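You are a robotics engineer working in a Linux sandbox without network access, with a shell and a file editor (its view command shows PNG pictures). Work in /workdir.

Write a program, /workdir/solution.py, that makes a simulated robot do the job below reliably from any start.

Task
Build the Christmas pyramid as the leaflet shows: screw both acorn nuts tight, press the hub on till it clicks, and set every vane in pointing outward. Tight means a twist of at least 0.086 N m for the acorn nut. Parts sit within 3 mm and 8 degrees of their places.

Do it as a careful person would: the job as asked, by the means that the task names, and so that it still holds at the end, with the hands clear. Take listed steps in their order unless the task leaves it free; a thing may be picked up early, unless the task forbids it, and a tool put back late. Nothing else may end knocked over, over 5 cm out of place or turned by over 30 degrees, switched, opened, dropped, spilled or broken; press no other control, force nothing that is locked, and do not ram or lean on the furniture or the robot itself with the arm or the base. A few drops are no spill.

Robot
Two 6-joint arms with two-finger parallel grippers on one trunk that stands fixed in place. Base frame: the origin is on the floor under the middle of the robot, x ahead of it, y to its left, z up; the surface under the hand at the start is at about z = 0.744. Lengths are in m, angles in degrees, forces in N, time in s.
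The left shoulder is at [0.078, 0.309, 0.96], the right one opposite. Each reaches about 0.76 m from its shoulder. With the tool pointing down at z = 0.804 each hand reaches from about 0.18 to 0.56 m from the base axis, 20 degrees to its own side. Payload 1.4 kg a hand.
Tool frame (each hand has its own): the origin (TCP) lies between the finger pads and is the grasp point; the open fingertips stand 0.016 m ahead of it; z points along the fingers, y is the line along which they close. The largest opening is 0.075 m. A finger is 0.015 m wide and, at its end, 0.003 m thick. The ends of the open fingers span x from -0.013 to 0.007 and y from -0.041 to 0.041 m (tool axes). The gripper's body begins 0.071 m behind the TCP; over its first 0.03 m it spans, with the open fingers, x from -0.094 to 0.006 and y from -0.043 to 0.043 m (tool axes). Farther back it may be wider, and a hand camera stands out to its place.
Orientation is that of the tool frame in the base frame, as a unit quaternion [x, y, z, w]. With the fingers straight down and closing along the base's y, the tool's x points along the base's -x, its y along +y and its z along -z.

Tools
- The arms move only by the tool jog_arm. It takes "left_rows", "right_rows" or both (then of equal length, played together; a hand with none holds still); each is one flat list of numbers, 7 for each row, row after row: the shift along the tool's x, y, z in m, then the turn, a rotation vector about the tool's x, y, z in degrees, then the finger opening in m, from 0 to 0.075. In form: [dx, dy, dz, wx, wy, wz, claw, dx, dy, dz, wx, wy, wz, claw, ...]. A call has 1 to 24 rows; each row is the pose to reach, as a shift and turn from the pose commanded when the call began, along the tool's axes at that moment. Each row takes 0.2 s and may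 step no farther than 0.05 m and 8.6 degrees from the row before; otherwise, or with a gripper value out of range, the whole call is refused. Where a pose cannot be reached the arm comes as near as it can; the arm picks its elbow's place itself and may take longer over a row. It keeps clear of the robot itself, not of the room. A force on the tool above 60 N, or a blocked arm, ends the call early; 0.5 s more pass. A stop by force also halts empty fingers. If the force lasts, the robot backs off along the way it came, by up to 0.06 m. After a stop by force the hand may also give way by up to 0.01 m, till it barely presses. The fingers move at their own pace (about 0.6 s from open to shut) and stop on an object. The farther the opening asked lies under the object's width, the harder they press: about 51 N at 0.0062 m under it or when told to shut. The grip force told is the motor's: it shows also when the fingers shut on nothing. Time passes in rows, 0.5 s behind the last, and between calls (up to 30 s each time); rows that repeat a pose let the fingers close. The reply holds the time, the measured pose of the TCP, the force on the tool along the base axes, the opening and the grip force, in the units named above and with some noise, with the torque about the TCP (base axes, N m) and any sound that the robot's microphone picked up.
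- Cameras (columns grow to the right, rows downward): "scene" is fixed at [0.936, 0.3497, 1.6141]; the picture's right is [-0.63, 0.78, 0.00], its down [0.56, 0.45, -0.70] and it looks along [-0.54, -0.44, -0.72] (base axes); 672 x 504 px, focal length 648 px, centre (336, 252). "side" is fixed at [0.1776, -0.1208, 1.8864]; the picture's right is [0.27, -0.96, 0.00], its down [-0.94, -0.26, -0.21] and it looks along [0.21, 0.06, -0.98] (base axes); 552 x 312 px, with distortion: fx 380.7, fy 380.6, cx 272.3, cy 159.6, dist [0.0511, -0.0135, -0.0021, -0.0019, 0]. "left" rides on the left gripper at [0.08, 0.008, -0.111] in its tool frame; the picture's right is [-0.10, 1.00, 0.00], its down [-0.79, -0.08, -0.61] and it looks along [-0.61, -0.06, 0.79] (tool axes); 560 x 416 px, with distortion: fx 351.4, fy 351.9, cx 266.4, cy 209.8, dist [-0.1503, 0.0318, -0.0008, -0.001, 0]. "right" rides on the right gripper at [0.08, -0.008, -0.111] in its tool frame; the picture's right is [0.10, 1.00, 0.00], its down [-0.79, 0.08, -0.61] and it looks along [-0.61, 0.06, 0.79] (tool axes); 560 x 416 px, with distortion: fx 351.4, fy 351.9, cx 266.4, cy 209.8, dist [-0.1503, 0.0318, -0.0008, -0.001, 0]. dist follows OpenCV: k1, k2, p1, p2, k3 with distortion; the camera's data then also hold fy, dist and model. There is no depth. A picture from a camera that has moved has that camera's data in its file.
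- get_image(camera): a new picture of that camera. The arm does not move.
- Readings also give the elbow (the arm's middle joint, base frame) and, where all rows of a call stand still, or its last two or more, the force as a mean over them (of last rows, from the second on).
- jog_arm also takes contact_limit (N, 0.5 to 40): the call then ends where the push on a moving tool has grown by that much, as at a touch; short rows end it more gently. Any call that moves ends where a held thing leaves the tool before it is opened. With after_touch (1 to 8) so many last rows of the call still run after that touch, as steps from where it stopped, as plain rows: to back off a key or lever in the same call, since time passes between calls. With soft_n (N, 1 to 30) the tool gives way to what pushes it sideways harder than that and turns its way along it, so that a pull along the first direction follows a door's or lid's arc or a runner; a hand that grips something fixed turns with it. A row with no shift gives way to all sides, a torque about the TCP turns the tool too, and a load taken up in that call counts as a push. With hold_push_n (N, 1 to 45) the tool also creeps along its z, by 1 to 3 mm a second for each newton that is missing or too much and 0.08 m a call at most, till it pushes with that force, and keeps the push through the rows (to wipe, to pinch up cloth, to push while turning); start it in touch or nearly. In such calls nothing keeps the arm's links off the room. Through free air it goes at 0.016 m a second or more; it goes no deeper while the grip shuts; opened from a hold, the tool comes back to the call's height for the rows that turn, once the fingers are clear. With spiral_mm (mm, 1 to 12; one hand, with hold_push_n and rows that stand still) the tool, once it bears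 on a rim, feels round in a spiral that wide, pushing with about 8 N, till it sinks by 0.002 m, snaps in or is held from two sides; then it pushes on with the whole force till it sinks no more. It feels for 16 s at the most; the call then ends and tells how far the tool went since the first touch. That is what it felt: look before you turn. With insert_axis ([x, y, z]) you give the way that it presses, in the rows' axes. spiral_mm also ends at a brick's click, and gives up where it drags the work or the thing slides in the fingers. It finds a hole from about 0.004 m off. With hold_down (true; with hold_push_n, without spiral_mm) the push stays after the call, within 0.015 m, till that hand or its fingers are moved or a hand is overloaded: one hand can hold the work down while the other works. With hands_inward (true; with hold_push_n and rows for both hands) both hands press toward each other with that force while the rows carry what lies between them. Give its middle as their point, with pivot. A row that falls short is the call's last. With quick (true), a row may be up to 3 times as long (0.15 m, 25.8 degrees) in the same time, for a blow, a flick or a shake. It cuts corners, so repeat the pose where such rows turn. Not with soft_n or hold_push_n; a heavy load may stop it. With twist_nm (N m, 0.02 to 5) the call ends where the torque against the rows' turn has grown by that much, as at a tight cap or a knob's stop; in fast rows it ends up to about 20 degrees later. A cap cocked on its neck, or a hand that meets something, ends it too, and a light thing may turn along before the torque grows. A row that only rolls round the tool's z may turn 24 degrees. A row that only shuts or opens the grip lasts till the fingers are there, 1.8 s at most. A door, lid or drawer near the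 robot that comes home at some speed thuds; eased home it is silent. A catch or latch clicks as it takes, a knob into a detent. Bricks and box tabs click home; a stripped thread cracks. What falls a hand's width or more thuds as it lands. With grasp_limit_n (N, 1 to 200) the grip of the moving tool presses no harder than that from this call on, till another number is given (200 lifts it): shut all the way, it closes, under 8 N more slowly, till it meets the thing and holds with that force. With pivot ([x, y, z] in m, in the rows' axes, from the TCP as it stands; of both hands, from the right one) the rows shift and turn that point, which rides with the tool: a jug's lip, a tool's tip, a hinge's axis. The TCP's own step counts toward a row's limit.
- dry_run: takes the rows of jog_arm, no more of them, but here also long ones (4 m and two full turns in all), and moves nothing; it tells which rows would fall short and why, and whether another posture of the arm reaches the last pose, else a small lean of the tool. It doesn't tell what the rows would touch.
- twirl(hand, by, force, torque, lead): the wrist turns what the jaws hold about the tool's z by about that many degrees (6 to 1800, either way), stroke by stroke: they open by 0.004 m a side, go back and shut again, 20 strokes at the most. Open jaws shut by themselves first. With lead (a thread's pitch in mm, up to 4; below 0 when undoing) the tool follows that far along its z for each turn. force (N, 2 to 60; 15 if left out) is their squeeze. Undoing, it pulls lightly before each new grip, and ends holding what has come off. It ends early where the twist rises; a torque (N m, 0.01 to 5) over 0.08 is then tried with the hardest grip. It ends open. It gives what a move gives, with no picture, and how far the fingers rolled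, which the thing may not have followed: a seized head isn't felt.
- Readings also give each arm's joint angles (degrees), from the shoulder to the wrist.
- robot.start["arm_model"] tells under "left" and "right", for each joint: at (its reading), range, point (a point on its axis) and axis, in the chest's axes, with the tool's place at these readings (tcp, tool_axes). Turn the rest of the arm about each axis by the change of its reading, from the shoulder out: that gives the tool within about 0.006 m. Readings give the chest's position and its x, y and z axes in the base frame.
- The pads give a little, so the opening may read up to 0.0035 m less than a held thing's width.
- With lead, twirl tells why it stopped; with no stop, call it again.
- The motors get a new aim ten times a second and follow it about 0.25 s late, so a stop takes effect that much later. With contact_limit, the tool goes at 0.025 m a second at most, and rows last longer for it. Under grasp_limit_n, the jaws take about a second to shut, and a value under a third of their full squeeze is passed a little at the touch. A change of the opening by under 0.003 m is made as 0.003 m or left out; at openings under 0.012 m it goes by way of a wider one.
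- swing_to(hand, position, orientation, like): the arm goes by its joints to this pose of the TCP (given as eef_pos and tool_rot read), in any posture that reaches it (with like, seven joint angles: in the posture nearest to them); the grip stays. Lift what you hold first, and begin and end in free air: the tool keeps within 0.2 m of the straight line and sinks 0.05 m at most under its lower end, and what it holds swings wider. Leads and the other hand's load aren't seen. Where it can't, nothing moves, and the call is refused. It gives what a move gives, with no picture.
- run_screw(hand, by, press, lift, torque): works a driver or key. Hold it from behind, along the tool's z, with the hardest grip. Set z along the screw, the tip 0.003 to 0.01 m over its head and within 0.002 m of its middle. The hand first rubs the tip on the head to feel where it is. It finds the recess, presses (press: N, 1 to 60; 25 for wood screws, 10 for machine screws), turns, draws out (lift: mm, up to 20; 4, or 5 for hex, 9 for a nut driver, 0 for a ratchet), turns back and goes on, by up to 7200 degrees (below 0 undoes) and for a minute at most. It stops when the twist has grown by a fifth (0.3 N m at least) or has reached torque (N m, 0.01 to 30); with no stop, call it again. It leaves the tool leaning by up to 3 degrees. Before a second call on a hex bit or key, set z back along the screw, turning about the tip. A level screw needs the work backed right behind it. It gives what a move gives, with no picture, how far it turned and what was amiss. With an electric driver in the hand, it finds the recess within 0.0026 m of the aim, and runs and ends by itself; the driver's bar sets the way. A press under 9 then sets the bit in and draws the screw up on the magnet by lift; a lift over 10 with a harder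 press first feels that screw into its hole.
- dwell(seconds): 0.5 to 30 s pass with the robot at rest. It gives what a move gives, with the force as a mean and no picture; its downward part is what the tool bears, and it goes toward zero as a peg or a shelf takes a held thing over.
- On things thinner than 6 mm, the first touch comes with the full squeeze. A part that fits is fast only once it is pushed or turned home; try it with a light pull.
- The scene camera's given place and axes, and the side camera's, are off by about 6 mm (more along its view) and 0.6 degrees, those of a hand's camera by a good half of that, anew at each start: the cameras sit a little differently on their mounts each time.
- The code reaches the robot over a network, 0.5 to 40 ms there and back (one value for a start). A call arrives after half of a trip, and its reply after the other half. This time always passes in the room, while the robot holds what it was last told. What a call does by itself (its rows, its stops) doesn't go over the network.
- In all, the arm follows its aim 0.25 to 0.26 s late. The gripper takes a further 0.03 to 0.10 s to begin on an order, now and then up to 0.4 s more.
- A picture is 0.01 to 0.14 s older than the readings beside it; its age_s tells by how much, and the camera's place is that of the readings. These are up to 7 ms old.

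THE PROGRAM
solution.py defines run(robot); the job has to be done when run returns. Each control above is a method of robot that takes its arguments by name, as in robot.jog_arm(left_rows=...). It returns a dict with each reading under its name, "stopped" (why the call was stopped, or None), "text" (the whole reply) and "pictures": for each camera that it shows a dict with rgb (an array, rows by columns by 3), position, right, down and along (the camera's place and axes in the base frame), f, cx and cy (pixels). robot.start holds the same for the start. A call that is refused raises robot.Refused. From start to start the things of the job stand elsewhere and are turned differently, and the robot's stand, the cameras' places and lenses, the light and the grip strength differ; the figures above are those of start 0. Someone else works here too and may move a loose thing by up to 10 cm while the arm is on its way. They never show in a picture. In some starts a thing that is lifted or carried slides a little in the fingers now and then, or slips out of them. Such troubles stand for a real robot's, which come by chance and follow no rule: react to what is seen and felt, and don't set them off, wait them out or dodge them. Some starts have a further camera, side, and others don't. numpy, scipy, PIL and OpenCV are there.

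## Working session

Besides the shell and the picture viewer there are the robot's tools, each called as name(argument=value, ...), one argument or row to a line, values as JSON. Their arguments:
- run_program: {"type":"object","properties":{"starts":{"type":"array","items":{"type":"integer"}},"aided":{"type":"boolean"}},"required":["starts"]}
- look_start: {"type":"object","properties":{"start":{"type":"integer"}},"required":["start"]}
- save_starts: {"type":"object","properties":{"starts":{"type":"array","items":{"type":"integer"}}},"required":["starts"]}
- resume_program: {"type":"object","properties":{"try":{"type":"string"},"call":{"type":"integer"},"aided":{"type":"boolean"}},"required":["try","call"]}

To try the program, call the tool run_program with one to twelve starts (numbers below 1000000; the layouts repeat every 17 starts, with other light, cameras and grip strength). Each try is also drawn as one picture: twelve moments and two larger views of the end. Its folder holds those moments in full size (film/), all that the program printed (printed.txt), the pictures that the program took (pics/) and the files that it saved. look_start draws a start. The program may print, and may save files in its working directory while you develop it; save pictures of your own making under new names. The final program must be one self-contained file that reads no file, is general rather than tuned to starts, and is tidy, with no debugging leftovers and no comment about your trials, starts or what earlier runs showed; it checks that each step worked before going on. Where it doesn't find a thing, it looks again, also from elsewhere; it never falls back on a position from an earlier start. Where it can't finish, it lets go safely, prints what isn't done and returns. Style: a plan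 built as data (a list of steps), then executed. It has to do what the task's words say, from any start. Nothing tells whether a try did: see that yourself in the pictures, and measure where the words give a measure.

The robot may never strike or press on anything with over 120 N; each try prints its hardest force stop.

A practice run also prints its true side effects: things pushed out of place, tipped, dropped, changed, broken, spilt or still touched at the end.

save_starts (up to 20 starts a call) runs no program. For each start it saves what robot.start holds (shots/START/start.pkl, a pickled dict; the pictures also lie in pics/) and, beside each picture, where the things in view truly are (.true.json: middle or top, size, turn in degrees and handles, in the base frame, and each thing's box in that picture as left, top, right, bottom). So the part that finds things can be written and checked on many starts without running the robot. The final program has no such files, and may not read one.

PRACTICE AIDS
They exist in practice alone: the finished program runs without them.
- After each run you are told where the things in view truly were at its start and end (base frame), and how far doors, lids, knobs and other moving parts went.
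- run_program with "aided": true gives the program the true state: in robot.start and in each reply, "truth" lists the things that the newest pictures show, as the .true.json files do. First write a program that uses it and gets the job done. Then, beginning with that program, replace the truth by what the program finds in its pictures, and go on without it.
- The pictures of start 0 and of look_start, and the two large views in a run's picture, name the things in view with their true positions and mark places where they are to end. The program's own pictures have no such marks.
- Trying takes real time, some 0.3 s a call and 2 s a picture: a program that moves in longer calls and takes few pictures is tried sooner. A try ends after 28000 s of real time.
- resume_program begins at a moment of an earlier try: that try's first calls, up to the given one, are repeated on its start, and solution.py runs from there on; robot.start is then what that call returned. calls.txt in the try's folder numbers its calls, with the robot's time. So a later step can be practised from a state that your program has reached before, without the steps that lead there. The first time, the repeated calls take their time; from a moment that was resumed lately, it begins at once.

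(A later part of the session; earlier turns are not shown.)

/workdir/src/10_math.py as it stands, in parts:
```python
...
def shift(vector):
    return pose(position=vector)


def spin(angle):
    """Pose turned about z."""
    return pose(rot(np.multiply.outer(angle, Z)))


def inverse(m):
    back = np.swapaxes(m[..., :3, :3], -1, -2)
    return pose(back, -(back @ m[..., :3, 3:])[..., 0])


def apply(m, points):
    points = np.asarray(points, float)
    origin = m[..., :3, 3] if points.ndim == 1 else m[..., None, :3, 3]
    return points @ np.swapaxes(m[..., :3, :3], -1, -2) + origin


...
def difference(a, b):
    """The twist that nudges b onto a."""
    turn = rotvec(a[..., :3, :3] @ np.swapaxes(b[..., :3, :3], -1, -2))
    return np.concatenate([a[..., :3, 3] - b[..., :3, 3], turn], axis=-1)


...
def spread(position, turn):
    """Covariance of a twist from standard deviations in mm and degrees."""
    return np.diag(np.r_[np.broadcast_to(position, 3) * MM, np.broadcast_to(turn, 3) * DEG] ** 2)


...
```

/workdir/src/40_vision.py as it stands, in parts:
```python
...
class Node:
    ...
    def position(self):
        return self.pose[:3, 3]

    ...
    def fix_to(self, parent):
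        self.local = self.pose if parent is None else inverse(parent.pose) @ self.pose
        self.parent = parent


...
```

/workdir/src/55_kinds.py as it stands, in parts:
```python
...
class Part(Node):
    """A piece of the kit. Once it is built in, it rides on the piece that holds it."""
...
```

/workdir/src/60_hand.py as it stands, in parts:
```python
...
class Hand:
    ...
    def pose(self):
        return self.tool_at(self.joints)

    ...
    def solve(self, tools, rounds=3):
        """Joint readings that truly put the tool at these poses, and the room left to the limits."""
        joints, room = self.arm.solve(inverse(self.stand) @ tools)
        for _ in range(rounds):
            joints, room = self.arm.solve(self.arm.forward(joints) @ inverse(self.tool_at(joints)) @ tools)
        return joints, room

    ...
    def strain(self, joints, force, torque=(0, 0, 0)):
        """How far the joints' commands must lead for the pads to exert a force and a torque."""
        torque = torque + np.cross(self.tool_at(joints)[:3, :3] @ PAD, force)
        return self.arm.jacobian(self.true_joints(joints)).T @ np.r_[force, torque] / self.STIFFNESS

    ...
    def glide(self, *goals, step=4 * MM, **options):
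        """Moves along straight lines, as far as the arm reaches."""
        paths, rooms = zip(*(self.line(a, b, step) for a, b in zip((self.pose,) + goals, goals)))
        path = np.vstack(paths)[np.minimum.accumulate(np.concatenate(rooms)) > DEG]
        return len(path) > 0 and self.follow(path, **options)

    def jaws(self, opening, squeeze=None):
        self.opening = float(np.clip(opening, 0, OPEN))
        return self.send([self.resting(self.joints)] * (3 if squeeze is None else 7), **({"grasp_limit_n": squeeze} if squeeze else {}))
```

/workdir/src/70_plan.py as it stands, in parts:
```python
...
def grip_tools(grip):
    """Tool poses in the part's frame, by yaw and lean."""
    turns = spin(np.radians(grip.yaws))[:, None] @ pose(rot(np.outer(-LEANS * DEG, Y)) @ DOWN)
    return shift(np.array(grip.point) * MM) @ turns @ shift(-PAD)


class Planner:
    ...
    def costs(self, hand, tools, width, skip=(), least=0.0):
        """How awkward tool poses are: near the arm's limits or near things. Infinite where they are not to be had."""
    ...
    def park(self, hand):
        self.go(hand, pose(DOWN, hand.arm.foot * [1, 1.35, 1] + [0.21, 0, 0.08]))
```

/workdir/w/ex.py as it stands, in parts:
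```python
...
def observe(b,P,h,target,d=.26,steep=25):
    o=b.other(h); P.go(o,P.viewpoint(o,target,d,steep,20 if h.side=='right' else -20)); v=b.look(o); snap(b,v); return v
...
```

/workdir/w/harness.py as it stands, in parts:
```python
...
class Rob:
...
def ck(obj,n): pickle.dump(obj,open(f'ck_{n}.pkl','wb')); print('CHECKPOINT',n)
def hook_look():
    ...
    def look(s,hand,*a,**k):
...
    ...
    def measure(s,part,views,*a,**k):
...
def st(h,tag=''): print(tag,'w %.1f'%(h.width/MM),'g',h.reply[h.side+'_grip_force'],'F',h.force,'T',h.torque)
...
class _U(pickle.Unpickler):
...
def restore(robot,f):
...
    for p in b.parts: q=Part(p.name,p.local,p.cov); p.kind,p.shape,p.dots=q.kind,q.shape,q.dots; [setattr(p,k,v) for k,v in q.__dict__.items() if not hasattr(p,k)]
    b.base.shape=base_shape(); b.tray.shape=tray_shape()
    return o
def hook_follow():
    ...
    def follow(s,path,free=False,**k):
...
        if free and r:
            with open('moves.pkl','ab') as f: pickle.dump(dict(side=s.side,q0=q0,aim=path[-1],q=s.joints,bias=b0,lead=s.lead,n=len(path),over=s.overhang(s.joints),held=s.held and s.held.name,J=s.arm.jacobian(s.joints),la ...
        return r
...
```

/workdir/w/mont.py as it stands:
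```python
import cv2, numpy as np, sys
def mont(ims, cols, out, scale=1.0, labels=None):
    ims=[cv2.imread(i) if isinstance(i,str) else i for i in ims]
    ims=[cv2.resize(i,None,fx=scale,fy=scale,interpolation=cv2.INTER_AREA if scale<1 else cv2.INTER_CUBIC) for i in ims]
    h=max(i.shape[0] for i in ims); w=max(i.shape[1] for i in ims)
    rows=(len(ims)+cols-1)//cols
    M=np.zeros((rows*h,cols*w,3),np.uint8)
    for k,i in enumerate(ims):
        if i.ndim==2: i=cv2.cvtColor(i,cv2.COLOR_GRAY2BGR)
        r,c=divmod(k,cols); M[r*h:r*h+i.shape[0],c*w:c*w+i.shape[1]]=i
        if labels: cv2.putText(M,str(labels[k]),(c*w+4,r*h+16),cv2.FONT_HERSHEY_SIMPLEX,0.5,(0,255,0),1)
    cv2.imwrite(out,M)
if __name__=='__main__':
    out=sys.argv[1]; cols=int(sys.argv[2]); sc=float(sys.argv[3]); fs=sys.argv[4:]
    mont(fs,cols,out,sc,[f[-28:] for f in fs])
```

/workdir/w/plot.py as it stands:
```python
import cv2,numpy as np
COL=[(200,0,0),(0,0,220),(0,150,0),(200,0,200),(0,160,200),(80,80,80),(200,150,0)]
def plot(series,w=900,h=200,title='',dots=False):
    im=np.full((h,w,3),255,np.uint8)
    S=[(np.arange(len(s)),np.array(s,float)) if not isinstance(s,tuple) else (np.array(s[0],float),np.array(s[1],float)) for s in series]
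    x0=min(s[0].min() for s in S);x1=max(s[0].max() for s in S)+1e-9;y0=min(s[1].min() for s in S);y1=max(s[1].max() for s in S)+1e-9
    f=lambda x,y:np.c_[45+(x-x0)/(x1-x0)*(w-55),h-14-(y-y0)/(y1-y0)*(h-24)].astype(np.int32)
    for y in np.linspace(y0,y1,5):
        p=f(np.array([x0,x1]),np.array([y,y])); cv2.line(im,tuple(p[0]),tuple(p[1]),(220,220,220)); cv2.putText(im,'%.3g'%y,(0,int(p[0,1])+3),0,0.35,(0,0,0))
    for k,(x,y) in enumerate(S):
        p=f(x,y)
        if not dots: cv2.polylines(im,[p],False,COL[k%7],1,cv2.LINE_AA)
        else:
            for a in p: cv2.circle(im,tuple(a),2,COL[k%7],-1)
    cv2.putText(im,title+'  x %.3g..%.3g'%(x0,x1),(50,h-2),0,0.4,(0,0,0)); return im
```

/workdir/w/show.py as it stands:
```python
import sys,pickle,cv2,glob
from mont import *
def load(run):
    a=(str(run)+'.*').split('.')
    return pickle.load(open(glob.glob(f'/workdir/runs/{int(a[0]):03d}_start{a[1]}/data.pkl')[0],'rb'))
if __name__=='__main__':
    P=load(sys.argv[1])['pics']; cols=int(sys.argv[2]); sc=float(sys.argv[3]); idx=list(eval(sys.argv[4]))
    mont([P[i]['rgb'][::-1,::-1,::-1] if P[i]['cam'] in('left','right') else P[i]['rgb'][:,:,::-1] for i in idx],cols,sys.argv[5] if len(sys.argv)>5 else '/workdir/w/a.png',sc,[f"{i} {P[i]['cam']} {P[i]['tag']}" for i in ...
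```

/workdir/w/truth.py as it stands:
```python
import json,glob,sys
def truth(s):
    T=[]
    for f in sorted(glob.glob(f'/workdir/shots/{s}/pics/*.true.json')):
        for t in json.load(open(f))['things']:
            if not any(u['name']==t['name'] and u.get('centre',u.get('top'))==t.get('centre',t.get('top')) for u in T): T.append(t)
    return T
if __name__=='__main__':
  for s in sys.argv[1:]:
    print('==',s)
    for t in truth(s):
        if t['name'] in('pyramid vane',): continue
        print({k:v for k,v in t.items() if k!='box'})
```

```bash
cd /workdir && cat w/harness.py w/ex.py w/ov.py
```

```text
"""dev harness: builds sol.py from src, wraps the robot, checkpoints"""
import glob,sys,os,pickle,time,json,types,traceback
sys.path.insert(0,'/workdir/w')
sol=types.ModuleType('sol'); sys.modules['sol']=sol
for _f in sorted(glob.glob('/workdir/src/*.py')): exec(compile(open(_f).read(),_f,'exec'),sol.__dict__)
from sol import *
from truth import truth
from mont import mont
np.set_printoptions(suppress=True,precision=2,linewidth=200)
_s=open('/workdir/w/dev.py').read(); exec(_s[_s.index('def draw'):])
def kitpose(T):
    g=lambda n:np.array([t['centre'] for t in T if n in t['name']])
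    v=g('vane');p=g('pillar');b=g('beam'); u=p.mean(0)-v.mean(0); a=np.arctan2(u[1],u[0])-np.arctan2(0.59,0.112)
    R=rot(a*Z); return pose(R,np.vstack([v,p,b]).mean(0)-R@np.array([(-23.9*6+88*2-160)/9+1,(-260*6+660)/9,(25.7*6+73*2+13)/9])*MM)
REAL=[None]
class Rob:
    def __init__(s,r): REAL[0]=r; s.n=0
    def __getstate__(s): return dict(n=s.n)
    def __setstate__(s,d): s.__dict__.update(d)
    def __getattr__(s,k):
        a=getattr(REAL[0],k)
        if k in('start','Refused'): return a
        def f(**kw):
            s.n+=1; r=a(**kw)
            odd=[l for l in r.get('text','').split('\n') if l and not l.startswith(('left_','right_','chest','t:','left joints allow','right joints allow'))]
            if odd and k!='get_image': print('  !!',s.n,k,odd)
            return r
        return f
def _vs(v): d=dict(v.__dict__); return dict(picture=dict(rgb=v.rgb.astype(np.uint8),f=v.focal[0],fy=v.focal[1],cx=v.centre[0]+.5,cy=v.centre[1]+.5,dist=v.lens),camera=v.camera,blockers=v.blockers,quality=d.get('quality',0))
def _vl(v,d): View.__init__(v,d['picture'],d['camera'],d['blockers']); v.quality=d['quality']
View.__getstate__=_vs; View.__setstate__=_vl
def ck(obj,n): pickle.dump(obj,open(f'ck_{n}.pkl','wb')); print('CHECKPOINT',n)
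def hook_look():
    L=Bench.look
    def look(s,hand,*a,**k):
        b=hand.pose; b0=s.base.pose; v=L(s,hand,*a,**k); print('  look',s.robot.n,hand.side,'q %.2f'%v.quality,tw(difference(hand.pose,b)),'base',tw(difference(s.base.pose,b0))[[0,1,5]]); v.n=s.robot.n; return v
    Bench.look=look
    M=Bench.measure
    def measure(s,part,views,*a,**k):
        b=part.local; f=M(s,part,views,*a,**k); print('  measure',part.name,'q %.2f'%f.quality,f.count,tw(difference(part.local,b))); snap(s,views[-1]); return f
    Bench.measure=measure
def snap(b,v,tag=''):
    n=getattr(v,'n',0); th=[b.tray,b.base]+b.parts
    cv2.imwrite(f'o{n:04d}{tag}.jpg',draw(v,th,s=1.5,gamma=.8),[1,90])
    pickle.dump((v,[(t.name,t.pose) for t in th]),open(f'v{n:04d}{tag}.pkl','wb'))
def seed(b,T,extra=()):
    K=b.kit.local=kitpose(T); c=spread(1,1)
    add=lambda n,w:b.parts.append(Part(n,w,c))
    add('beam',K@shift(np.array(BATTENS)*MM))
    for p in RACK_PEGS: add('vane',K@shift(np.array(p)*MM))
    for p in STAND_HOLES: add('pillar',K@shift(np.array(p)*MM))
    for t in T:
        for n in('tea light','angel','spruce','carousel'):
            if n in t['name']: add(n,pose(rot(Z*(t['yaw']+90)*DEG),[*t['centre'][:2],K[2,3]-.012*(t['foot_top_z'][0]<K[2,3]-.006)]))
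    for n,p,y in extra: add(n,K@shift(np.array(p)*MM)@spin(y*DEG))
def st(h,tag=''): print(tag,'w %.1f'%(h.width/MM),'g',h.reply[h.side+'_grip_force'],'F',h.force,'T',h.torque)
class _Any:
    def __new__(c,*a): return object.__new__(c)
class _U(pickle.Unpickler):
    def find_class(s,m,n): return _Any if n in('Kind','Grip','Hold') else super().find_class(m,n)
def restore(robot,f):
    REAL[0]=robot; o=_U(open('/workdir/runs/'+f,'rb')).load(); b=o[0] if isinstance(o,tuple) else o.bench
    for p in b.parts: q=Part(p.name,p.local,p.cov); p.kind,p.shape,p.dots=q.kind,q.shape,q.dots; [setattr(p,k,v) for k,v in q.__dict__.items() if not hasattr(p,k)]
    b.base.shape=base_shape(); b.tray.shape=tray_shape()
    return o
def hook_follow():
    F=Hand.follow
    def follow(s,path,free=False,**k):
        q0,b0=s.joints,s.drag.copy(); r=F(s,path,free,**k)
        if free and r:
            with open('moves.pkl','ab') as f: pickle.dump(dict(side=s.side,q0=q0,aim=path[-1],q=s.joints,bias=b0,lead=s.lead,n=len(path),over=s.overhang(s.joints),held=s.held and s.held.name,J=s.arm.jacobian(s.joints),last=path[-1]-path[max(len(path)-3,0)]),f)
        return r
    Hand.follow=follow
from harness import *
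def observe(b,P,h,target,d=.26,steep=25):
    o=b.other(h); P.go(o,P.viewpoint(o,target,d,steep,20 if h.side=='right' else -20)); v=b.look(o); snap(b,v); return v
def place(b,P,H,name,host,at,turns,h,k=0,release=True,push=4):
    part=b.named(name,False)[k]; S=Node(shift(np.array(at)*MM) if len(at)==3 else at,parent=host)
    hold=H.holds(h,part,part.pose,S.pose,turns)[0]; print('==',name,hold.grip.point,hold.lean,hold.cost)
    H.pick(part,hold); st(h,'picked'); H.carry(h,hold.grip,S.pose,turns)
    v=b.look(h); b.measure(part,[v],spread((1.5,.5,1),(1.5,4,1)))
    if host.name in('carousel','hub'): b.measure(host,[v],spread(.3,(.3,.3,5)))
    T=H.tool_for(h,S.pose,turns); err=lambda:tw(difference(part.pose,T@part.local))
    d=part.kind.depth; n=b.robot.n
    H.poise(h,shift((d+3.5)*MM*Z)@T,part.local[:3,3]); print('poised',b.robot.n-n,err())
    for z in (d-3,-2) if name!='beam' else (d-4,22,15,-2): h.glide(shift(z*MM*Z)@T,step=1.5*MM); st(h,f'z {z} {err()}')
    h.press(-push*Z); st(h,f'pressed {err()}')
    if not release: return part,hold,T
    H.release(h,hold.grip,host); part.built=True; b.measure(part,[b.look(h)],spread(2,2)); print('final',apply(inverse(S.pose),part.position)/MM,part.axis/DEG); ck((b,P,H),b.robot.n); return part
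import sys,glob,cv2,numpy as np
d=sorted(glob.glob('/workdir/runs/%03d_start%s'%(int(sys.argv[1].split('.')[0]),sys.argv[1].split('.')[1] if '.' in sys.argv[1] else '*')))[0]
cols=int(sys.argv[2]); W=int(sys.argv[3]); ims=[]
for n in sys.argv[4:]:
    n,*c=n.split(':')
    for f in sorted(glob.glob(d+'/o%04d*.jpg'%int(n))):
        im=cv2.imread(f)
        if c: x,y,r=map(int,c); im=im[max(y-r*3//4,0):y+r*3//4,max(x-r,0):x+r]
        im=cv2.resize(im,(W,W*3//4),interpolation=cv2.INTER_AREA if im.shape[1]>W else cv2.INTER_CUBIC); cv2.putText(im,f[len(d)+2:-4],(4,16),0,.55,(0,255,255),2); ims.append(im)
while len(ims)%cols: ims.append(ims[0]*0)
cv2.imwrite('/workdir/w/a.png',np.vstack([np.hstack(ims[k:k+cols]) for k in range(0,len(ims),cols)]))
```

View /workdir/start0/pics/000_scene.png

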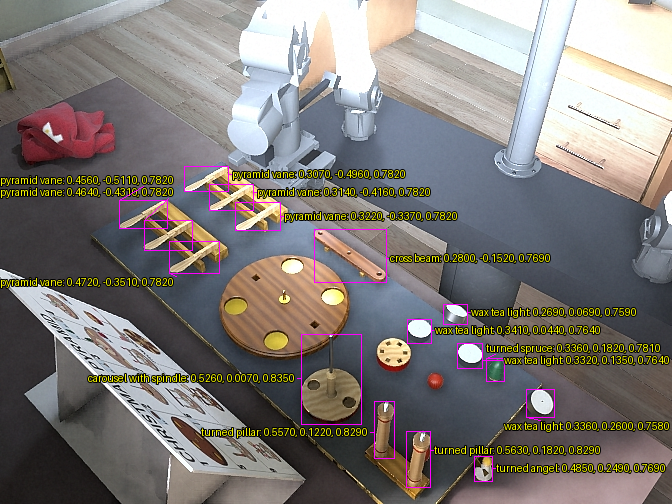

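```bash
cd /workdir && cat runs/023_start22/log.txt; tail -30 runs/022_start22/log.txt; cat w/dev.py w/truth.py; ls runs/023_start22
```

```text
  look 216 right q 0.79 [-2.29  3.41 -0.18  0.01  0.08 -0.24] base [ 0.61 -0.39 -0.04]
  measure nut q 0.77 23 [ 0.17 -0.58 -1.34  0.02 -0.03  0.01]
stroke 0 z -0.18 [ 0.39  1.24  0.   -0.19  0.2   0.3 ] w 21.8 g 16.5 F [-1.7  1.   2.6] T [-0.02 -0.03  0.04]
Traceback (most recent call last):
  File "solution.py", line 15, in run
    h.jaws(.032); sweep(-20,100,z); a=100
                  ~~~~~^^^^^^^^^^^
  File "solution.py", line 11, in sweep
    path,room=h.solve(np.array([turn(t,z) for t in np.linspace(a0,a1,int(abs(a1-a0)/7.5)+2)[1:]])); assert room.min()>0
                                                                                                           ^^^^^^^^^^^^
AssertionError
  measure beam q 0.79 238 [-0.14 -0.13 -0.12 -0.54  0.4   0.28]
poised 5 [-0.29 -0.42 50.97 -0.06  0.11 -0.01]
z 44 [-0.38 -0.6  44.41 -0.09  0.14 -0.01] w 24.6 g 32.0 F [0.1 0.4 0.5] T [-0.03  0.02  0.03]
z 22 [ 0.53 -0.27 23.48 -0.11  0.07 -0.09] w 24.6 g 32.2 F [-0.2 -0.2  0.6] T [-0.01 -0.02 -0.02]
z 15 [ 0.37  0.05 16.26 -0.01 -0.04 -0.04] w 24.6 g 32.2 F [-0.3  0.3 -0.9] T [-0.02 -0.01 -0.03]
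z -2 [-0.04 -0.49  1.39  0.06 -0.12 -0.04] w 24.6 g 32.2 F [0.7 0.5 4. ] T [-0.14  0.02  0.  ]
pressed [-0.46 -0.89  1.3  -0.02 -0.04 -0.04] w 24.6 g 31.7 F [-0.7 -0.6  2.1] T [0.06 0.07 0.02]
  look 197 right q 0.81 [-0.61 -0.17 -0.75 -0.07 -0.02  0.14] base [-0.13  0.14  0.01]
  measure beam q 0.87 214 [-0.02  1.21 -1.79  0.62  0.42  0.41]
final [-0.49  0.32 -0.49] [ 0.39 -0.6  57.29]
CHECKPOINT 197
== nut (0, 0, 10) -14 1.4318350957016799
  look 202 left q 0.79 [0.64 0.09 0.62 0.06 0.04 0.12] base [-0.1  -0.03  0.  ]
  measure nut q 0.81 63 [ 0.28  0.02 -0.03 -0.03 -0.02  0.  ]
picked w 21.8 g 16.2 F [-0.5  0.2 -0.8] T [ 0.05 -0.05  0.02]
  look 209 left q 0.78 [-0.24 -0.52 -0.21  0.09  0.2  -0.08] base [-0.53 -0.01  0.09]
  measure nut q 0.85 34 [-0.5   0.03 -0.26 -0.27 -0.23 -0.03]
poised 1 [ 0.18 -0.41  5.78  0.15  0.17 -0.08]
z 0 [ 0.26 -0.72  2.83 -0.01  0.04 -0.07] w 21.8 g 16.2 F [ 0.  -0.5  0.7] T [0.04 0.   0.04]
z -2 [ 0.06 -0.12  0.3   0.01  0.08 -0.05] w 21.8 g 16.0 F [ 0.2 -0.5  1.2] T [ 0.05  0.04 -0.01]
pressed [-0.14 -0.04  0.32  0.03  0.11 -0.05] w 21.8 g 16.1 F [-0.1 -0.4  2.4] T [ 0.    0.03 -0.01]
CHECKPOINT 213
  look 216 right q 0.79 [-1.81  3.12 -0.38 -0.07  0.05 -0.32] base [ 0.66 -0.43 -0.06]
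  measure nut q 0.79 24 [-0.43 -0.37 -1.48 -0.01 -0.   -0.  ]
[ -0.26  75.01 146.64] [23.92 27.96 89.24 62.54 74.11 93.39]
Traceback (most recent call last):
  File "solution.py", line 16, in run
    path,room=h.solve(np.array([turn(t,t/a*-.001) for t in np.linspace(0,a,9)[1:]])); assert room.min()>0
                                                                                             ^^^^^^^^^^^^
AssertionError
import glob,sys,pickle,time,json
sys.path.insert(0,'/workdir/w')
for _f in sorted(glob.glob('/workdir/src/*.py')): exec(compile(open(_f).read(),_f,'exec'))
from mont import mont
from show import load
from plot import plot
np.set_printoptions(suppress=True,precision=2,linewidth=200)
def draw(view,things,blockers=None,s=2,crop=None,flip=True,gamma=1.0,dots=True):
    im=cv2.resize(view.rgb[:,:,::-1].astype(np.uint8),None,fx=s,fy=s,interpolation=cv2.INTER_CUBIC)
    if gamma!=1: im=(255*(im/255.)**gamma).astype(np.uint8)
    for t in things:
        o=Outline(view,t,things if blockers is None else blockers)
        if not len(o.points): continue
        px=o.projected()[0]; sp=o.support()
        for p,q in zip(px,sp):
            c=(0,255,0) if q>0.4 else (255,0,255)
            x,y=((p+.5)*s-.5)
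            if s>=3: cv2.circle(im,(int(round(x)),int(round(y))),1,c,-1)
            elif s>=1.5: im[int(y):int(y)+2,int(x):int(x)+2]=c
            else: im[int(round(y)),int(round(x))]=c
    if crop is not None:
        c,r=crop; c=view.pixels(np.array(c))[0]; rx,ry=np.broadcast_to(r,2)
        x0=int(np.clip(c[0]-rx,0,view.size[0]-2*rx)*s); y0=int(np.clip(c[1]-ry,0,view.size[1]-2*ry)*s); im=im[y0:y0+int(2*ry*s),x0:x0+int(2*rx*s)]
    return np.ascontiguousarray(im[::-1,::-1] if flip and view.size[0]==560 else im)
def tw(t): return np.r_[t[:3]*1000,t[3:]/DEG]
def tool_pose(r,h): return pose(Rotation.from_quat(r[h+'_tool_rot']).as_matrix(),r[h+'_eef_pos'])
def shapefit(make,par,names,jobs,iters=3,sig=1.2,prior=3.0):
    """make(par)-> sets shapes; jobs: list of Fit"""
    for it in range(iters):
        n=len(names); H=np.eye(n)/prior**2; g=np.zeros(n); data=[]
        make(par)
        for F in jobs:
            F.refine((sig,))
            if not F.trace(): continue
            rows=[]
            for o in F.outlines:
                px,nr,mo=o.projected(F.free); off,w=o.view.crossings(px,nr)
                eye=apply(inverse(o.thing.pose),o.view.camera.position)
                step=3.0*max(1.0,(o.thing.shape.radius/0.09)**0.6)*norm(eye-o.thing.shape.centre)/o.view.focal[0]
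                allp=o.thing.shape.edges(eye,step)[0]
                from scipy.spatial import cKDTree
                idx=cKDTree(allp).query(o.points)[1]
                rows.append([o,px,nr,np.einsum('ni,nik->nk',nr,mo)@F.roots,off,w,eye,step,idx,len(allp),np.zeros((len(px),n))])
            data.append((F,rows))
        for k,nm in enumerate(names):
            p2=dict(par); p2[nm]+=1e-3; make(p2)
            for F,rows in data:
                for r in rows:
                    o=r[0]; allp=o.thing.shape.edges(r[6],r[7])[0]
                    d,i=cKDTree(allp).query(o.points)
                    r[10][:,k]=np.where(d<2e-5,np.sum((o.view.pixels(apply(o.thing.pose,allp[i]))[0]-r[1])*r[2],1)/1e-3,0)
        make(par)
        for F,rows in data:
            A=np.vstack([r[3] for r in rows]);B=np.vstack([r[10] for r in rows]);off=np.vstack([r[4] for r in rows]);w=np.vstack([r[5] for r in rows])
            l=w*np.exp(-.5*(off/sig)**2); sh=l/(l.sum(1,keepdims=True)+.25)/1.3**2; W=sh.sum(1); b=(sh*off).sum(1)
            AA=(A.T*W)@A+np.eye(A.shape[1]); AB=(A.T*W)@B; ga=A.T@b-F.state
            H+=(B.T*W)@B-AB.T@np.linalg.solve(AA,AB); g+=B.T@b-AB.T@np.linalg.solve(AA,ga)
        d=np.linalg.solve(H,g)*1.3
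        for k,nm in enumerate(names): par[nm]+=d[k]
    make(par); sd=np.sqrt(np.diag(np.linalg.inv(H)))
    print(' '.join(f'{nm}={par[nm]:.2f}({sd[k]:.2f},{d[k]:+.2f})' for k,nm in enumerate(names)),'q',np.mean([F.quality for F in jobs]).round(3))
import json,glob,sys
def truth(s):
    T=[]
    for f in sorted(glob.glob(f'/workdir/shots/{s}/pics/*.true.json')):
        for t in json.load(open(f))['things']:
            if not any(u['name']==t['name'] and u.get('centre',u.get('top'))==t.get('centre',t.get('top')) for u in T): T.append(t)
    return T
if __name__=='__main__':
  for s in sys.argv[1:]:
    print('==',s)
    for t in truth(s):
        if t['name'] in('pyramid vane',): continue
        print({k:v for k,v in t.items() if k!='box'})
calls.txt
film
film.png
log.txt
moves.pkl
o0216.jpg
pics
printed.txt
solution.py
v0216.pkl
```

```bash
cd /workdir && cat > solution.py <<'E'
import sys; sys.path.insert(0,'/workdir/w')
from ex import *
def run(robot):
    sys.stdout=open('log.txt','w',buffering=1); hook_look(); hook_follow()
    b,P,H=A=restore(robot,'022_start22/ck_213.pkl'); L,R=b.hands; h=L; part=h.held
    try:
        b.measure(part,[observe(b,P,h,part.position,.2,15)],spread(1.5,1)); rel=lambda:apply(inverse(b.base.pose),part.position)/MM
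        ax=shift(part.position); T=h.pose; a=0; z=0
        turn=lambda t,dz:ax@spin(t*DEG)@inverse(ax)@shift(dz*Z)@T
        print([(t,round(float(h.solve(turn(t,0))[1]/DEG))) for t in range(-40,130,10)])
        def sweep(a0,a1,z,f=0):
            path,room=h.solve(np.array([turn(t,z) for t in np.linspace(a0,a1,int(abs(a1-a0)/7.5)+2)[1:]])); assert room.min()>0
            h.follow([q+h.strain(q,-f*Z) for q in list(path)+[path[-1]]])
        for k in range(24):
            sweep(a,-20,z,2); z=h.pose[2,3]-T[2,3]; e=tw(difference(h.pose,turn(-20,z))); st(h,f'stroke {k} n {b.robot.n} z {z/MM:.2f} {e}')
            h.jaws(.032); sweep(-20,70,z); a=70
            if k%3==2:
                n=Part('nut',ax,None); b.parts.remove(part); b.measure(n,[b.look(R)],spread((1,1,4),1)); b.parts.append(part)
            h.jaws(0,20)
    except Exception: traceback.print_exc(file=sys.stdout)
E
```

```text
(no output)
```

resume_program(
  try="022_start22",
  call=213,
)

```text
start 22: the program ran to its end; ended at 454 s after 5 calls; force stops 0; side effects: none; picture: runs/024_start22/film.png
truly, at the start (base frame, m): carousel with spindle middle [0.452, 0.184, 0.825], turned -60.0 degrees; turned angel middle [0.424, 0.4, 0.759], turned 21.0 degrees; turned spruce middle [0.412, 0.326, 0.771], turned 71.0 degrees; turned pillar middle [0.472, 0.284, 0.82], turned -90.0 degrees; turned pillar middle [0.471, 0.344, 0.82], turned -90.0 degrees; cross beam middle [0.224, -0.016, 0.76], turned -90.0 degrees; pyramid vane middle [0.435, -0.196, 0.772], turned 0.0 degrees; pyramid vane middle [0.435, -0.276, 0.772], turned 0.0 degrees; pyramid vane middle [0.435, -0.356, 0.772], turned 0.0 degrees; pyramid vane middle [0.285, -0.196, 0.772], turned 0.0 degrees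; pyramid vane middle [0.285, -0.276, 0.772], turned 0.0 degrees; pyramid vane middle [0.285, -0.356, 0.772], turned 0.0 degrees; wax tea light middle [0.247, 0.134, 0.755], turned -90.0 degrees; wax tea light middle [0.19, 0.215, 0.75], turned 166.0 degrees; wax tea light middle [0.247, 0.274, 0.755], turned -90.0 degrees; wax tea light middle [0.264, 0.347, 0.755], turned -18.0 degrees
truly, at the end (base frame, m): carousel with spindle middle [0.385, -0.017, 0.846], turned 108.0 degrees; turned angel middle [0.414, -0.008, 0.795], turned 7.0 degrees; turned spruce middle [0.355, -0.027, 0.795], turned -170.0 degrees; turned pillar middle [0.386, -0.091, 0.824], turned -90.0 degrees; turned pillar middle [0.384, 0.057, 0.824], turned -93.0 degrees; cross beam middle [0.385, -0.017, 0.882], turned -89.0 degrees; pyramid vane middle [0.435, -0.196, 0.772], turned 0.0 degrees; pyramid vane middle [0.435, -0.276, 0.772], turned 0.0 degrees; pyramid vane middle [0.435, -0.356, 0.772], turned 0.0 degrees; pyramid vane middle [0.285, -0.196, 0.772], turned 0.0 degrees; pyramid vane middle [0.285, -0.276, 0.772], turned 0.0 degrees; pyramid vane middle [0.285, -0.356, 0.772], turned 0.0 degrees; wax tea light middle [0.319, 0.033, 0.767], turned -154.0 degrees; wax tea light middle [0.189, 0.215, 0.75], turned 166.0 degrees; wax tea light middle [0.451, -0.068, 0.767], turned -14.0 degrees; wax tea light middle [0.264, 0.347, 0.755], turned -18.0 degrees
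```

```bash
cd /workdir && cat $(ls -d runs/* | tail -1)/log.txt
```

```text
  look 216 right q 0.79 [-1.03  2.71  0.02  0.03 -0.01 -0.5 ] base [ 0.61 -0.4  -0.06]
  measure nut q 0.76 23 [ 0.05 -0.49 -1.31  0.03 -0.02  0.01]
[(-40, 6), (-30, 11), (-20, 16), (-10, 21), (0, 25), (10, 14), (20, 3), (30, -9), (40, -20), (50, -32), (60, -44), (70, -57), (80, -55), (90, -43), (100, -31), (110, -19), (120, -8)]
stroke 0 n 217 z -0.28 [ 0.42  1.57  0.   -0.11  0.13  0.24] w 21.8 g 16.5 F [-1.9  1.1  3.1] T [-0.02 -0.05  0.04]
Traceback (most recent call last):
  File "solution.py", line 16, in run
    h.jaws(.032); sweep(-20,70,z); a=70
                  ~~~~~^^^^^^^^^^
  File "solution.py", line 12, in sweep
    path,room=h.solve(np.array([turn(t,z) for t in np.linspace(a0,a1,int(abs(a1-a0)/7.5)+2)[1:]])); assert room.min()>0
                                                                                                           ^^^^^^^^^^^^
AssertionError
```

```bash
cd /workdir && cat > solution.py <<'E'
import sys; sys.path.insert(0,'/workdir/w')
from ex import *
def run(robot):
    sys.stdout=open('log.txt','w',buffering=1); hook_look(); hook_follow()
    b,P,H=A=restore(robot,'022_start22/ck_213.pkl'); L,R=b.hands; h=L; part=h.held
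    try:
        b.measure(part,[observe(b,P,h,part.position,.2,15)],spread(1.5,1)); rel=lambda:apply(inverse(b.base.pose),part.position)/MM
        ax=shift(part.position); T=h.pose; a=0; z=0
        turn=lambda t,dz:ax@spin(t*DEG)@inverse(ax)@shift(dz*Z)@T
        def sweep(a0,a1,z,f=0):
            path,room=h.solve(np.array([turn(t,z) for t in np.linspace(a0,a1,int(abs(a1-a0)/7.5)+2)[1:]])); assert room.min()>0
            h.follow([q+h.strain(q,-f*Z) for q in list(path)+[path[-1]]])
        sweep(0,-20,0,2); h.jaws(.032); h.held=None; part.fix_to(b.base); h.glide(shift(.03*Z)@h.pose)
        tools=ax@grip_tools(part.kind.grips[0]); C=P.costs(h,tools.reshape(-1,4,4),.032,[part]).reshape(tools.shape[:2])
        for j in range(len(LEANS)):
            if (C[:,j]<np.inf).any(): print(LEANS[j],' '.join('%3.1f'%c if c<np.inf else ' . ' for c in C[:,j]))
        j=list(LEANS).index(0); ok=C[:,j]<3; i0=[i for i in range(24) if ok[i] and not ok[i-1]][0]; n=ok.sum(); T=tools[i0,j]; top=min((n-1)*15,180); print(i0,top)
        P.go(h,turn(top,.03)); b.measure(part,[b.look(h)],spread((1,1,.3),.5)); T=shift(part.position)@inverse(ax)@T; ax=shift(part.position)
        h.glide(turn(top,.03),turn(top,0)); h.jaws(0,20); ck((b,P,H,T,ax,top),b.robot.n)
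        for k in range(14):
            for s in (1,.5):
                sweep(top*s,top*(s-.5),z,2); z=h.pose[2,3]-T[2,3]; e=tw(difference(h.pose,turn(top*(s-.5),z))); st(h,f'stroke {k} n {b.robot.n} z {z/MM:.2f} {e}')
            h.jaws(.032); sweep(0,top,z)
            n=Part('nut',ax,None); b.parts.remove(part); b.measure(n,[b.look(R)],spread((1,1,4),1)); b.parts.append(part)
            h.jaws(0,20)
    except Exception: traceback.print_exc(file=sys.stdout)
E
```

```text
(no output)
```

resume_program(
  try="022_start22",
  call=213,
)

```text
start 22: the program ran to its end; ended at 578 s after 94 calls; force stops 0; side effects: none; picture: runs/025_start22/film.png
truly, at the start (base frame, m): carousel with spindle middle [0.452, 0.184, 0.825], turned -60.0 degrees; turned angel middle [0.424, 0.4, 0.759], turned 21.0 degrees; turned spruce middle [0.412, 0.326, 0.771], turned 71.0 degrees; turned pillar middle [0.472, 0.284, 0.82], turned -90.0 degrees; turned pillar middle [0.471, 0.344, 0.82], turned -90.0 degrees; cross beam middle [0.224, -0.016, 0.76], turned -90.0 degrees; pyramid vane middle [0.435, -0.196, 0.772], turned 0.0 degrees; pyramid vane middle [0.435, -0.276, 0.772], turned 0.0 degrees; pyramid vane middle [0.435, -0.356, 0.772], turned 0.0 degrees; pyramid vane middle [0.285, -0.196, 0.772], turned 0.0 degrees; pyramid vane middle [0.285, -0.276, 0.772], turned 0.0 degrees; pyramid vane middle [0.285, -0.356, 0.772], turned 0.0 degrees; wax tea light middle [0.247, 0.134, 0.755], turned -90.0 degrees; wax tea light middle [0.19, 0.215, 0.75], turned 166.0 degrees; wax tea light middle [0.247, 0.274, 0.755], turned -90.0 degrees; wax tea light middle [0.264, 0.347, 0.755], turned -18.0 degrees
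truly, at the end (base frame, m): carousel with spindle middle [0.385, -0.046, 0.846], turned 107.0 degrees; turned angel middle [0.414, -0.037, 0.795], turned 6.0 degrees; turned spruce middle [0.355, -0.054, 0.795], turned -171.0 degrees; turned pillar middle [0.383, -0.12, 0.824], turned -91.0 degrees; turned pillar middle [0.387, 0.028, 0.824], turned -92.0 degrees; cross beam middle [0.384, -0.047, 0.882], turned -92.0 degrees; pyramid vane middle [0.435, -0.196, 0.772], turned 0.0 degrees; pyramid vane middle [0.435, -0.276, 0.772], turned 0.0 degrees; pyramid vane middle [0.435, -0.356, 0.772], turned 0.0 degrees; pyramid vane middle [0.285, -0.196, 0.772], turned 0.0 degrees; pyramid vane middle [0.285, -0.276, 0.772], turned 0.0 degrees; pyramid vane middle [0.285, -0.356, 0.772], turned 0.0 degrees; wax tea light middle [0.321, 0.007, 0.767], turned -156.0 degrees; wax tea light middle [0.189, 0.215, 0.75], turned 166.0 degrees; wax tea light middle [0.449, -0.098, 0.767], turned -16.0 degrees; wax tea light middle [0.264, 0.347, 0.755], turned -18.0 degrees
```

```bash
cd /workdir && cat $(ls -d runs/* | tail -1)/log.txt
```

```text
  look 216 right q 0.78 [-2.38  3.48 -0.08  0.    0.08 -0.25] base [ 0.64 -0.38 -0.05]
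  measure nut q 0.77 23 [ 0.17 -0.59 -1.38  0.02 -0.02  0.01]
-77  .   .   .   .   .  1.3  .   .   .   .   .   .   .   .   .   .   .   .   .   .   .   .   .   . 
-70  .   .   .   .   .  0.4  .   .   .   .   .   .   .   .   .   .   .   .   .   .   .   .   .   . 
-63  .   .   .   .  1.2 0.3 1.1  .   .   .   .   .   .   .   .   .   .   .   .   .   .   .   .   . 
-56  .   .   .   .  0.6 0.2 0.8  .   .   .   .   .   .   .   .   .   .   .   .   .   .   .   .   . 
-49  .   .   .   .  0.4 0.2 0.6  .   .   .   .   .   .   .   .   .   .   .   .   .   .   .   .   . 
-42  .   .   .   .  0.3 0.2 0.6  .   .   .   .   .   .   .   .   .   .   .   .   .   .   .   .   . 
-35  .   .   .   .  0.2 0.2 0.7  .   .   .   .   .   .   .   .   .   .   .   .   .   .   .   .   . 
-28  .   .   .  0.9 0.2 0.2 0.8  .   .   .   .   .   .   .   .   .   .   .   .   .   .   .   .   . 
-21  .   .   .  0.5 0.2 0.2 1.0  .   .   .   .   .   .   .   .   .   .   .   .   .   .   .   .   . 
-14  .   .  3.5 1.1 0.2 0.2 1.3  .   .   .   .   .   .   .   .   .   .   .   .   .   .   .   .   . 
-7  .   .   .  1.5 0.2 0.3  .   .   .   .   .   .   .   .   .   .   .   .   .   .   .   .   .   . 
0  .   .   .  1.3 0.3 0.4  .   .   .   .   .   .   .   .   .   .   .   .   .   .   .   .   .   . 
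7  .   .   .   .   .  1.4  .   .   .   .   .   .   .   .   .   .   .   .   .   .   .   .   .   . 
21  .   .   .   .   .   .   .   .   .   .   .   .   .   .   .   .   .   .   .  1.0  .   .   .   . 
28  .   .   .   .   .   .   .   .   .   .   .   .   .   .   .  0.7 0.3 0.2 0.2  .   .   .   .   . 
35  .   .   .   .   .   .   .   .   .   .   .   .   .   .   .  1.3 0.3 0.2 0.2 0.7  .   .   .   . 
42  .   .   .   .   .   .   .   .   .   .   .   .   .   .   .   .  0.3 0.2 0.2  .   .   .   .   . 
49  .   .   .   .   .   .   .   .   .   .   .   .   .   .   .   .  0.4 0.2 0.2 1.1  .   .   .   . 
56  .   .   .   .   .   .   .   .   .   .   .   .   .   .   .   .  0.7 0.2 0.2 0.3  .   .   .   . 
63  .   .   .   .   .   .   .   .   .   .   .   .   .   .   .   .   .  0.2 0.2 0.4 0.6  .   .   . 
70  .   .   .   .   .   .   .   .   .   .   .   .   .   .   .   .   .  0.3 0.3 0.5 1.0  .   .   . 
77  .   .   .   .   .   .   .   .   .   .   .   .   .   .   .   .   .  0.6 0.4 0.7 1.5 2.3  .   . 
84  .   .   .   .   .   .   .   .   .   .   .   .   .   .   .   .   .   .  0.7 1.0 2.2  .   .   . 
3 30
  look 221 left q 0.78 [-0.25 -0.47 -0.13 -0.08  0.05 -0.04] base [-0.6   0.05  0.02]
  measure nut q 0.86 68 [ 1.62 -1.69 -0.04  0.08  0.11 -0.  ]
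CHECKPOINT 223
stroke 0 n 224 z 0.14 [-0.55 -1.05  0.    0.27 -0.05 -0.31] w 21.8 g 16.0 F [ 0.9 -0.9  3.5] T [-0.01  0.07 -0.03]
stroke 0 n 225 z 0.20 [0.42 0.26 0.   0.14 0.24 0.22] w 21.8 g 16.6 F [-0.8  1.4  1.6] T [-0.04  0.02  0.03]
  look 228 right q 0.78 [-0.18  0.66  0.07 -0.06 -0.01 -0.07] base [ 0.6  -0.02 -0.05]
  measure nut q 0.81 16 [-0.05  0.86  0.62 -0.09 -0.03  0.  ]
stroke 1 n 230 z -1.45 [ 0.36  0.32  0.    0.55  0.02 -0.06] w 21.8 g 15.8 F [-0.5  0.4  1.5] T [-0.05 -0.06  0.02]
stroke 1 n 231 z -1.55 [ 0.93  0.39  0.    0.09 -0.01  0.14] w 21.8 g 16.1 F [ 0.1 -0.1  2.7] T [-0.02 -0.02  0.04]
  look 234 right q 0.80 [ 0.02  0.32  0.1  -0.03  0.01 -0.04] base [ 0.35  0.06 -0.03]
  measure nut q 0.84 15 [-0.06  1.04  0.61 -0.11 -0.02  0.  ]
stroke 2 n 236 z -3.56 [ 0.46  1.11  0.    0.48  0.05 -0.15] w 21.8 g 16.3 F [-1.2  0.4  2. ] T [-0.03 -0.08  0.  ]
stroke 2 n 237 z -3.59 [ 0.88  1.78  0.    0.07 -0.26  0.26] w 21.8 g 16.0 F [-1.9  0.3  1.5] T [0.03 0.01 0.02]
  look 240 right q 0.80 [ 0.03  0.21  0.08 -0.02  0.01 -0.02] base [ 0.19  0.08 -0.05]
  measure nut q 0.77 16 [-0.04  0.86  0.47 -0.07 -0.01 -0.  ]
stroke 3 n 242 z -4.92 [-0.61  0.91  0.    0.53  0.16  0.07] w 21.8 g 16.1 F [-1.7  1.2  1.2] T [-0.04  0.02 -0.01]
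stroke 3 n 243 z -4.97 [ 0.15  1.72  0.    0.26 -0.12  0.19] w 21.8 g 16.1 F [-1.   0.5  2.8] T [0.03 0.01 0.04]
  look 246 right q 0.80 [ 0.04  0.18  0.07 -0.02  0.01 -0.02] base [ 0.13  0.04 -0.04]
  measure nut q 0.77 15 [-0.07  1.11  0.65 -0.12 -0.03  0.  ]
stroke 4 n 248 z -7.27 [-0.21 -0.    0.    0.32  0.21 -0.15] w 21.8 g 16.7 F [-0.6 -0.5  1.2] T [-0.02  0.    0.  ]
stroke 4 n 249 z -7.36 [-0.26  1.18  0.   -0.09  0.05  0.17] w 21.8 g 16.3 F [-2.   0.3  2.3] T [-0.02 -0.03  0.03]
  look 252 right q 0.80 [ 0.02  0.12  0.06 -0.01  0.01 -0.01] base [ 0.14  0.09 -0.03]
  measure nut q 0.79 16 [-0.05  1.05  0.43 -0.09 -0.01  0.  ]
  !! 254 jog_arm ['stopped in row 4 (left hand): the held thing left the tool; the commanded pose is now the measured one']
stroke 5 n 254 z -10.81 [-0.05  5.5   0.    1.67 -0.2  -0.13] w 0.0 g 41.5 F [1.2 0.2 1.2] T [0.01 0.02 0.03]
stroke 5 n 255 z -16.47 [-1.51  5.28  0.    1.29  0.7   0.23] w 0.0 g 41.6 F [0.4 0.3 0.1] T [0.02 0.01 0.01]
  look 258 right q 0.81 [ 0.02  0.17  0.04 -0.01  0.01 -0.02] base [ -0.61 -10.98  -0.35]
  measure nut q 0.30 16 [-0.03 -0.17 -1.56  0.03  0.01 -0.  ]
stroke 6 n 260 z -23.11 [-2.92  3.78  0.    1.28  0.85  0.06] w 0.0 g 3.5 F [-0.9  0.7 -0.1] T [0.01 0.04 0.04]
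stroke 6 n 261 z -30.38 [-2.4   3.99  0.    1.17  0.81  0.12] w 0.0 g 3.6 F [-0.1  1.8  0.2] T [0.02 0.02 0.  ]
  look 264 right q 0.80 [ 0.04  0.14  0.   -0.01  0.   -0.01] base [ 0.39 -9.87 -0.89]
  measure nut q 0.30 16 [-0.06  0.11 -2.05 -0.   -0.01  0.  ]
stroke 7 n 266 z -37.33 [-3.97  1.68  0.    0.99  0.79 -0.1 ] w 0.0 g 10.1 F [-1.4  0.2 -0.1] T [ 0.   -0.03 -0.01]
stroke 7 n 267 z -44.05 [-2.29  4.76  0.    1.23  0.75  0.39] w 0.0 g 9.7 F [-1.1  0.7  0. ] T [ 0.   -0.01  0.01]
  look 270 right q 0.78 [ 0.04  0.88 -0.04 -0.02  0.01 -0.04] base [ 0.   -1.71 -0.07]
  measure nut q 0.42 14 [ 0.09  0.86  5.86 -0.08  0.01 -0.  ]
stroke 8 n 272 z -50.71 [-3.67  2.78  0.    0.9   0.81 -0.36] w 0.0 g 7.7 F [-1.9 -0.1 -0.5] T [-0.01  0.    0.05]
stroke 8 n 273 z -55.95 [-1.84  3.64  0.    1.07  0.76  0.23] w 0.0 g 8.2 F [-1.8  2.5  0.2] T [-0.03  0.03  0.02]
  look 276 right q 0.81 [ 0.03  0.04  0.01 -0.03  0.   -0.02] base [ 0.08 -5.89 -0.9 ]
  measure nut q 0.43 13 [-0.08 -0.24 -3.07  0.03 -0.01  0.  ]
stroke 9 n 278 z -63.14 [-4.68  2.27  0.    1.09  0.76 -0.37] w 0.0 g 8.9 F [-0.8  0.6  0.2] T [0.   0.01 0.03]
stroke 9 n 279 z -69.10 [-3.08  4.79  0.    1.01  0.78  0.3 ] w 0.0 g 9.6 F [-0.8  0.5  0.9] T [ 0.    0.01 -0.03]
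  look 282 right q 0.81 [ 0.03  0.06  0.01 -0.01  0.   -0.02] base [ 0.01 -0.05 -0.01]
  measure nut q 0.61 12 [0.08 0.23 3.56 0.01 0.02 0.  ]
stroke 10 n 284 z -75.97 [-3.39  3.66  0.    1.18  0.71 -0.09] w 0.0 g 9.7 F [-2.7  0.4 -0.4] T [-0.03 -0.02  0.  ]
stroke 10 n 285 z -82.09 [-3.44  4.41  0.    0.92  0.79  0.13] w 0.0 g 10.3 F [-1.3  0.3 -0.2] T [ 0.    0.   -0.01]
  look 288 right q 0.80 [ 0.03  0.03  0.01 -0.01  0.   -0.01] base [ 0.   -0.01 -0.  ]
  measure nut q 0.66 8 [-0.02  1.42  3.01 -0.13 -0.   -0.  ]
stroke 11 n 290 z -88.78 [-4.02  2.16  0.    1.09  0.74 -0.15] w 0.0 g 10.2 F [ 0.2 -0.5 -1.1] T [-0.04 -0.02 -0.01]
stroke 11 n 291 z -94.83 [-1.37  3.    0.    0.94  0.61  0.19] w 0.0 g 10.2 F [ 0.  -0.7 -0.3] T [0.01 0.02 0.01]
  look 294 right q 0.79 [ 0.02  0.06  0.01 -0.01  0.   -0.01] base [ 0.01 -0.07  0.01]
  measure nut q 0.56 23 [-0.05 -0.21 -3.09  0.04  0.05  0.  ]
stroke 12 n 296 z -101.08 [-3.89  2.88  0.    1.09  0.93 -0.32] w 0.0 g 9.5 F [-0.5  1.   0. ] T [ 0.01 -0.04  0.01]
stroke 12 n 297 z -107.05 [-3.37  4.56  0.    1.03  0.8  -0.18] w 0.0 g 10.1 F [-1.5  0.8  1. ] T [ 0.03 -0.02 -0.02]
  look 300 right q 0.78 [ 0.01  0.07  0.02 -0.01  0.   -0.01] base [ 0.03 -0.05  0.  ]
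  measure nut q 0.39 21 [-0.01  0.92  2.14 -0.05  0.    0.  ]
stroke 13 n 302 z -113.61 [-4.7   3.45  0.    1.1   0.76 -0.14] w 0.0 g 4.2 F [-1.4  0.4 -0.5] T [ 0.01 -0.01  0.01]
stroke 13 n 303 z -119.97 [-2.72  3.62  0.    0.99  0.68  0.36] w 0.0 g 4.0 F [-2.2  1.3 -0.4] T [-0.04 -0.01 -0.01]
  look 306 right q 0.79 [ 0.02  0.04  0.01 -0.01  0.   -0.01] base [-0.01  0.01  0.02]
  measure nut q 0.54 14 [-0.18  0.49 -4.74  0.02 -0.06  0.  ]
```

```bash
cd /workdir && cat > solution.py <<'E'
import sys; sys.path.insert(0,'/workdir/w')
from ex import *
def run(robot):
    sys.stdout=open('log.txt','w',buffering=1); hook_look(); hook_follow()
    b,P,H=A=restore(robot,'022_start22/ck_213.pkl'); L,R=b.hands; h=L; part=h.held
    try:
        ax=shift(part.position); T=h.pose; a=0; z=0
        turn=lambda t,dz:ax@spin(t*DEG)@inverse(ax)@shift(dz*Z)@T
        def sweep(a0,a1,z,f=0):
            path,room=h.solve(np.array([turn(t,z) for t in np.linspace(a0,a1,int(abs(a1-a0)/7.5)+2)[1:]])); assert room.min()>0
            h.follow([q+h.strain(q,-f*Z) for q in list(path)+[path[-1]]]); return (h.joints-path[-1])/DEG
        sweep(0,-20,0,2); h.jaws(.032); h.held=None; part.fix_to(b.base); h.glide(shift(.03*Z)@h.pose); P.park(R)
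        tools=ax@grip_tools(part.kind.grips[0]); C=P.costs(h,tools.reshape(-1,4,4),.032,[part]).reshape(tools.shape[:2])
        for j in range(len(LEANS)):
            if (C[:,j]<np.inf).any(): print(LEANS[j],' '.join('%3.1f'%c if c<np.inf else ' . ' for c in C[:,j]))
        j=list(LEANS).index(0); ok=C[:,j]<3
        runs=[(np.argmin(np.roll(ok,-i)),i) for i in range(24)]; n,i0=max(runs); T=tools[i0,j]; top=min((n-1)*15,180); print(i0,top)
        P.go(h,turn(top,.03)); b.measure(part,[b.look(h)],spread((1,1,.3),.5)); T=shift(part.position)@inverse(ax)@T; ax=shift(part.position)
        h.glide(turn(top,.03),turn(top,0)); ck((b,P,H,T,ax,top),b.robot.n)
        for k in range(12):
            h.jaws(0,7)
            for s in (1,.5):
                lag=sweep(top*s,top*(s-.5),z,1); e=tw(difference(h.pose,turn(top*(s-.5),z))); st(h,f'stroke {k} n {b.robot.n} z {z/MM:.2f} {e[:3]} lag {lag[5]:.2f}')
            h.jaws(.034); sweep(0,top,z); print('   back',tw(difference(h.pose,turn(top,z))))
            b.measure(part,[b.look(h)],spread((.2,.2,1),.2)); z=max(part.position[2]-ax[2,3],-.007)
    except Exception: traceback.print_exc(file=sys.stdout)
E
```

```text
(no output)
```

resume_program(
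  try="022_start22",
  call=213,
)

```text
start 22: the program ran to its end; ended at 649 s after 91 calls; force stops 0; side effects: none; picture: runs/026_start22/film.png
truly, at the start (base frame, m): carousel with spindle middle [0.452, 0.184, 0.825], turned -60.0 degrees; turned angel middle [0.424, 0.4, 0.759], turned 21.0 degrees; turned spruce middle [0.412, 0.326, 0.771], turned 71.0 degrees; turned pillar middle [0.472, 0.284, 0.82], turned -90.0 degrees; turned pillar middle [0.471, 0.344, 0.82], turned -90.0 degrees; cross beam middle [0.224, -0.016, 0.76], turned -90.0 degrees; pyramid vane middle [0.435, -0.196, 0.772], turned 0.0 degrees; pyramid vane middle [0.435, -0.276, 0.772], turned 0.0 degrees; pyramid vane middle [0.435, -0.356, 0.772], turned 0.0 degrees; pyramid vane middle [0.285, -0.196, 0.772], turned 0.0 degrees; pyramid vane middle [0.285, -0.276, 0.772], turned 0.0 degrees; pyramid vane middle [0.285, -0.356, 0.772], turned 0.0 degrees; wax tea light middle [0.247, 0.134, 0.755], turned -90.0 degrees; wax tea light middle [0.19, 0.215, 0.75], turned 166.0 degrees; wax tea light middle [0.247, 0.274, 0.755], turned -90.0 degrees; wax tea light middle [0.264, 0.347, 0.755], turned -18.0 degrees
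truly, at the end (base frame, m): carousel with spindle middle [0.385, -0.017, 0.846], turned 108.0 degrees; turned angel middle [0.414, -0.008, 0.795], turned 7.0 degrees; turned spruce middle [0.355, -0.027, 0.795], turned -170.0 degrees; turned pillar middle [0.385, -0.091, 0.824], turned -90.0 degrees; turned pillar middle [0.384, 0.057, 0.824], turned -93.0 degrees; cross beam middle [0.385, -0.017, 0.882], turned -90.0 degrees; pyramid vane middle [0.435, -0.196, 0.772], turned 0.0 degrees; pyramid vane middle [0.435, -0.276, 0.772], turned 0.0 degrees; pyramid vane middle [0.435, -0.356, 0.772], turned 0.0 degrees; pyramid vane middle [0.285, -0.196, 0.772], turned 0.0 degrees; pyramid vane middle [0.285, -0.276, 0.772], turned 0.0 degrees; pyramid vane middle [0.285, -0.356, 0.772], turned 0.0 degrees; wax tea light middle [0.319, 0.033, 0.767], turned -154.0 degrees; wax tea light middle [0.189, 0.215, 0.75], turned 166.0 degrees; wax tea light middle [0.451, -0.068, 0.767], turned -15.0 degrees; wax tea light middle [0.264, 0.347, 0.755], turned -18.0 degrees
```

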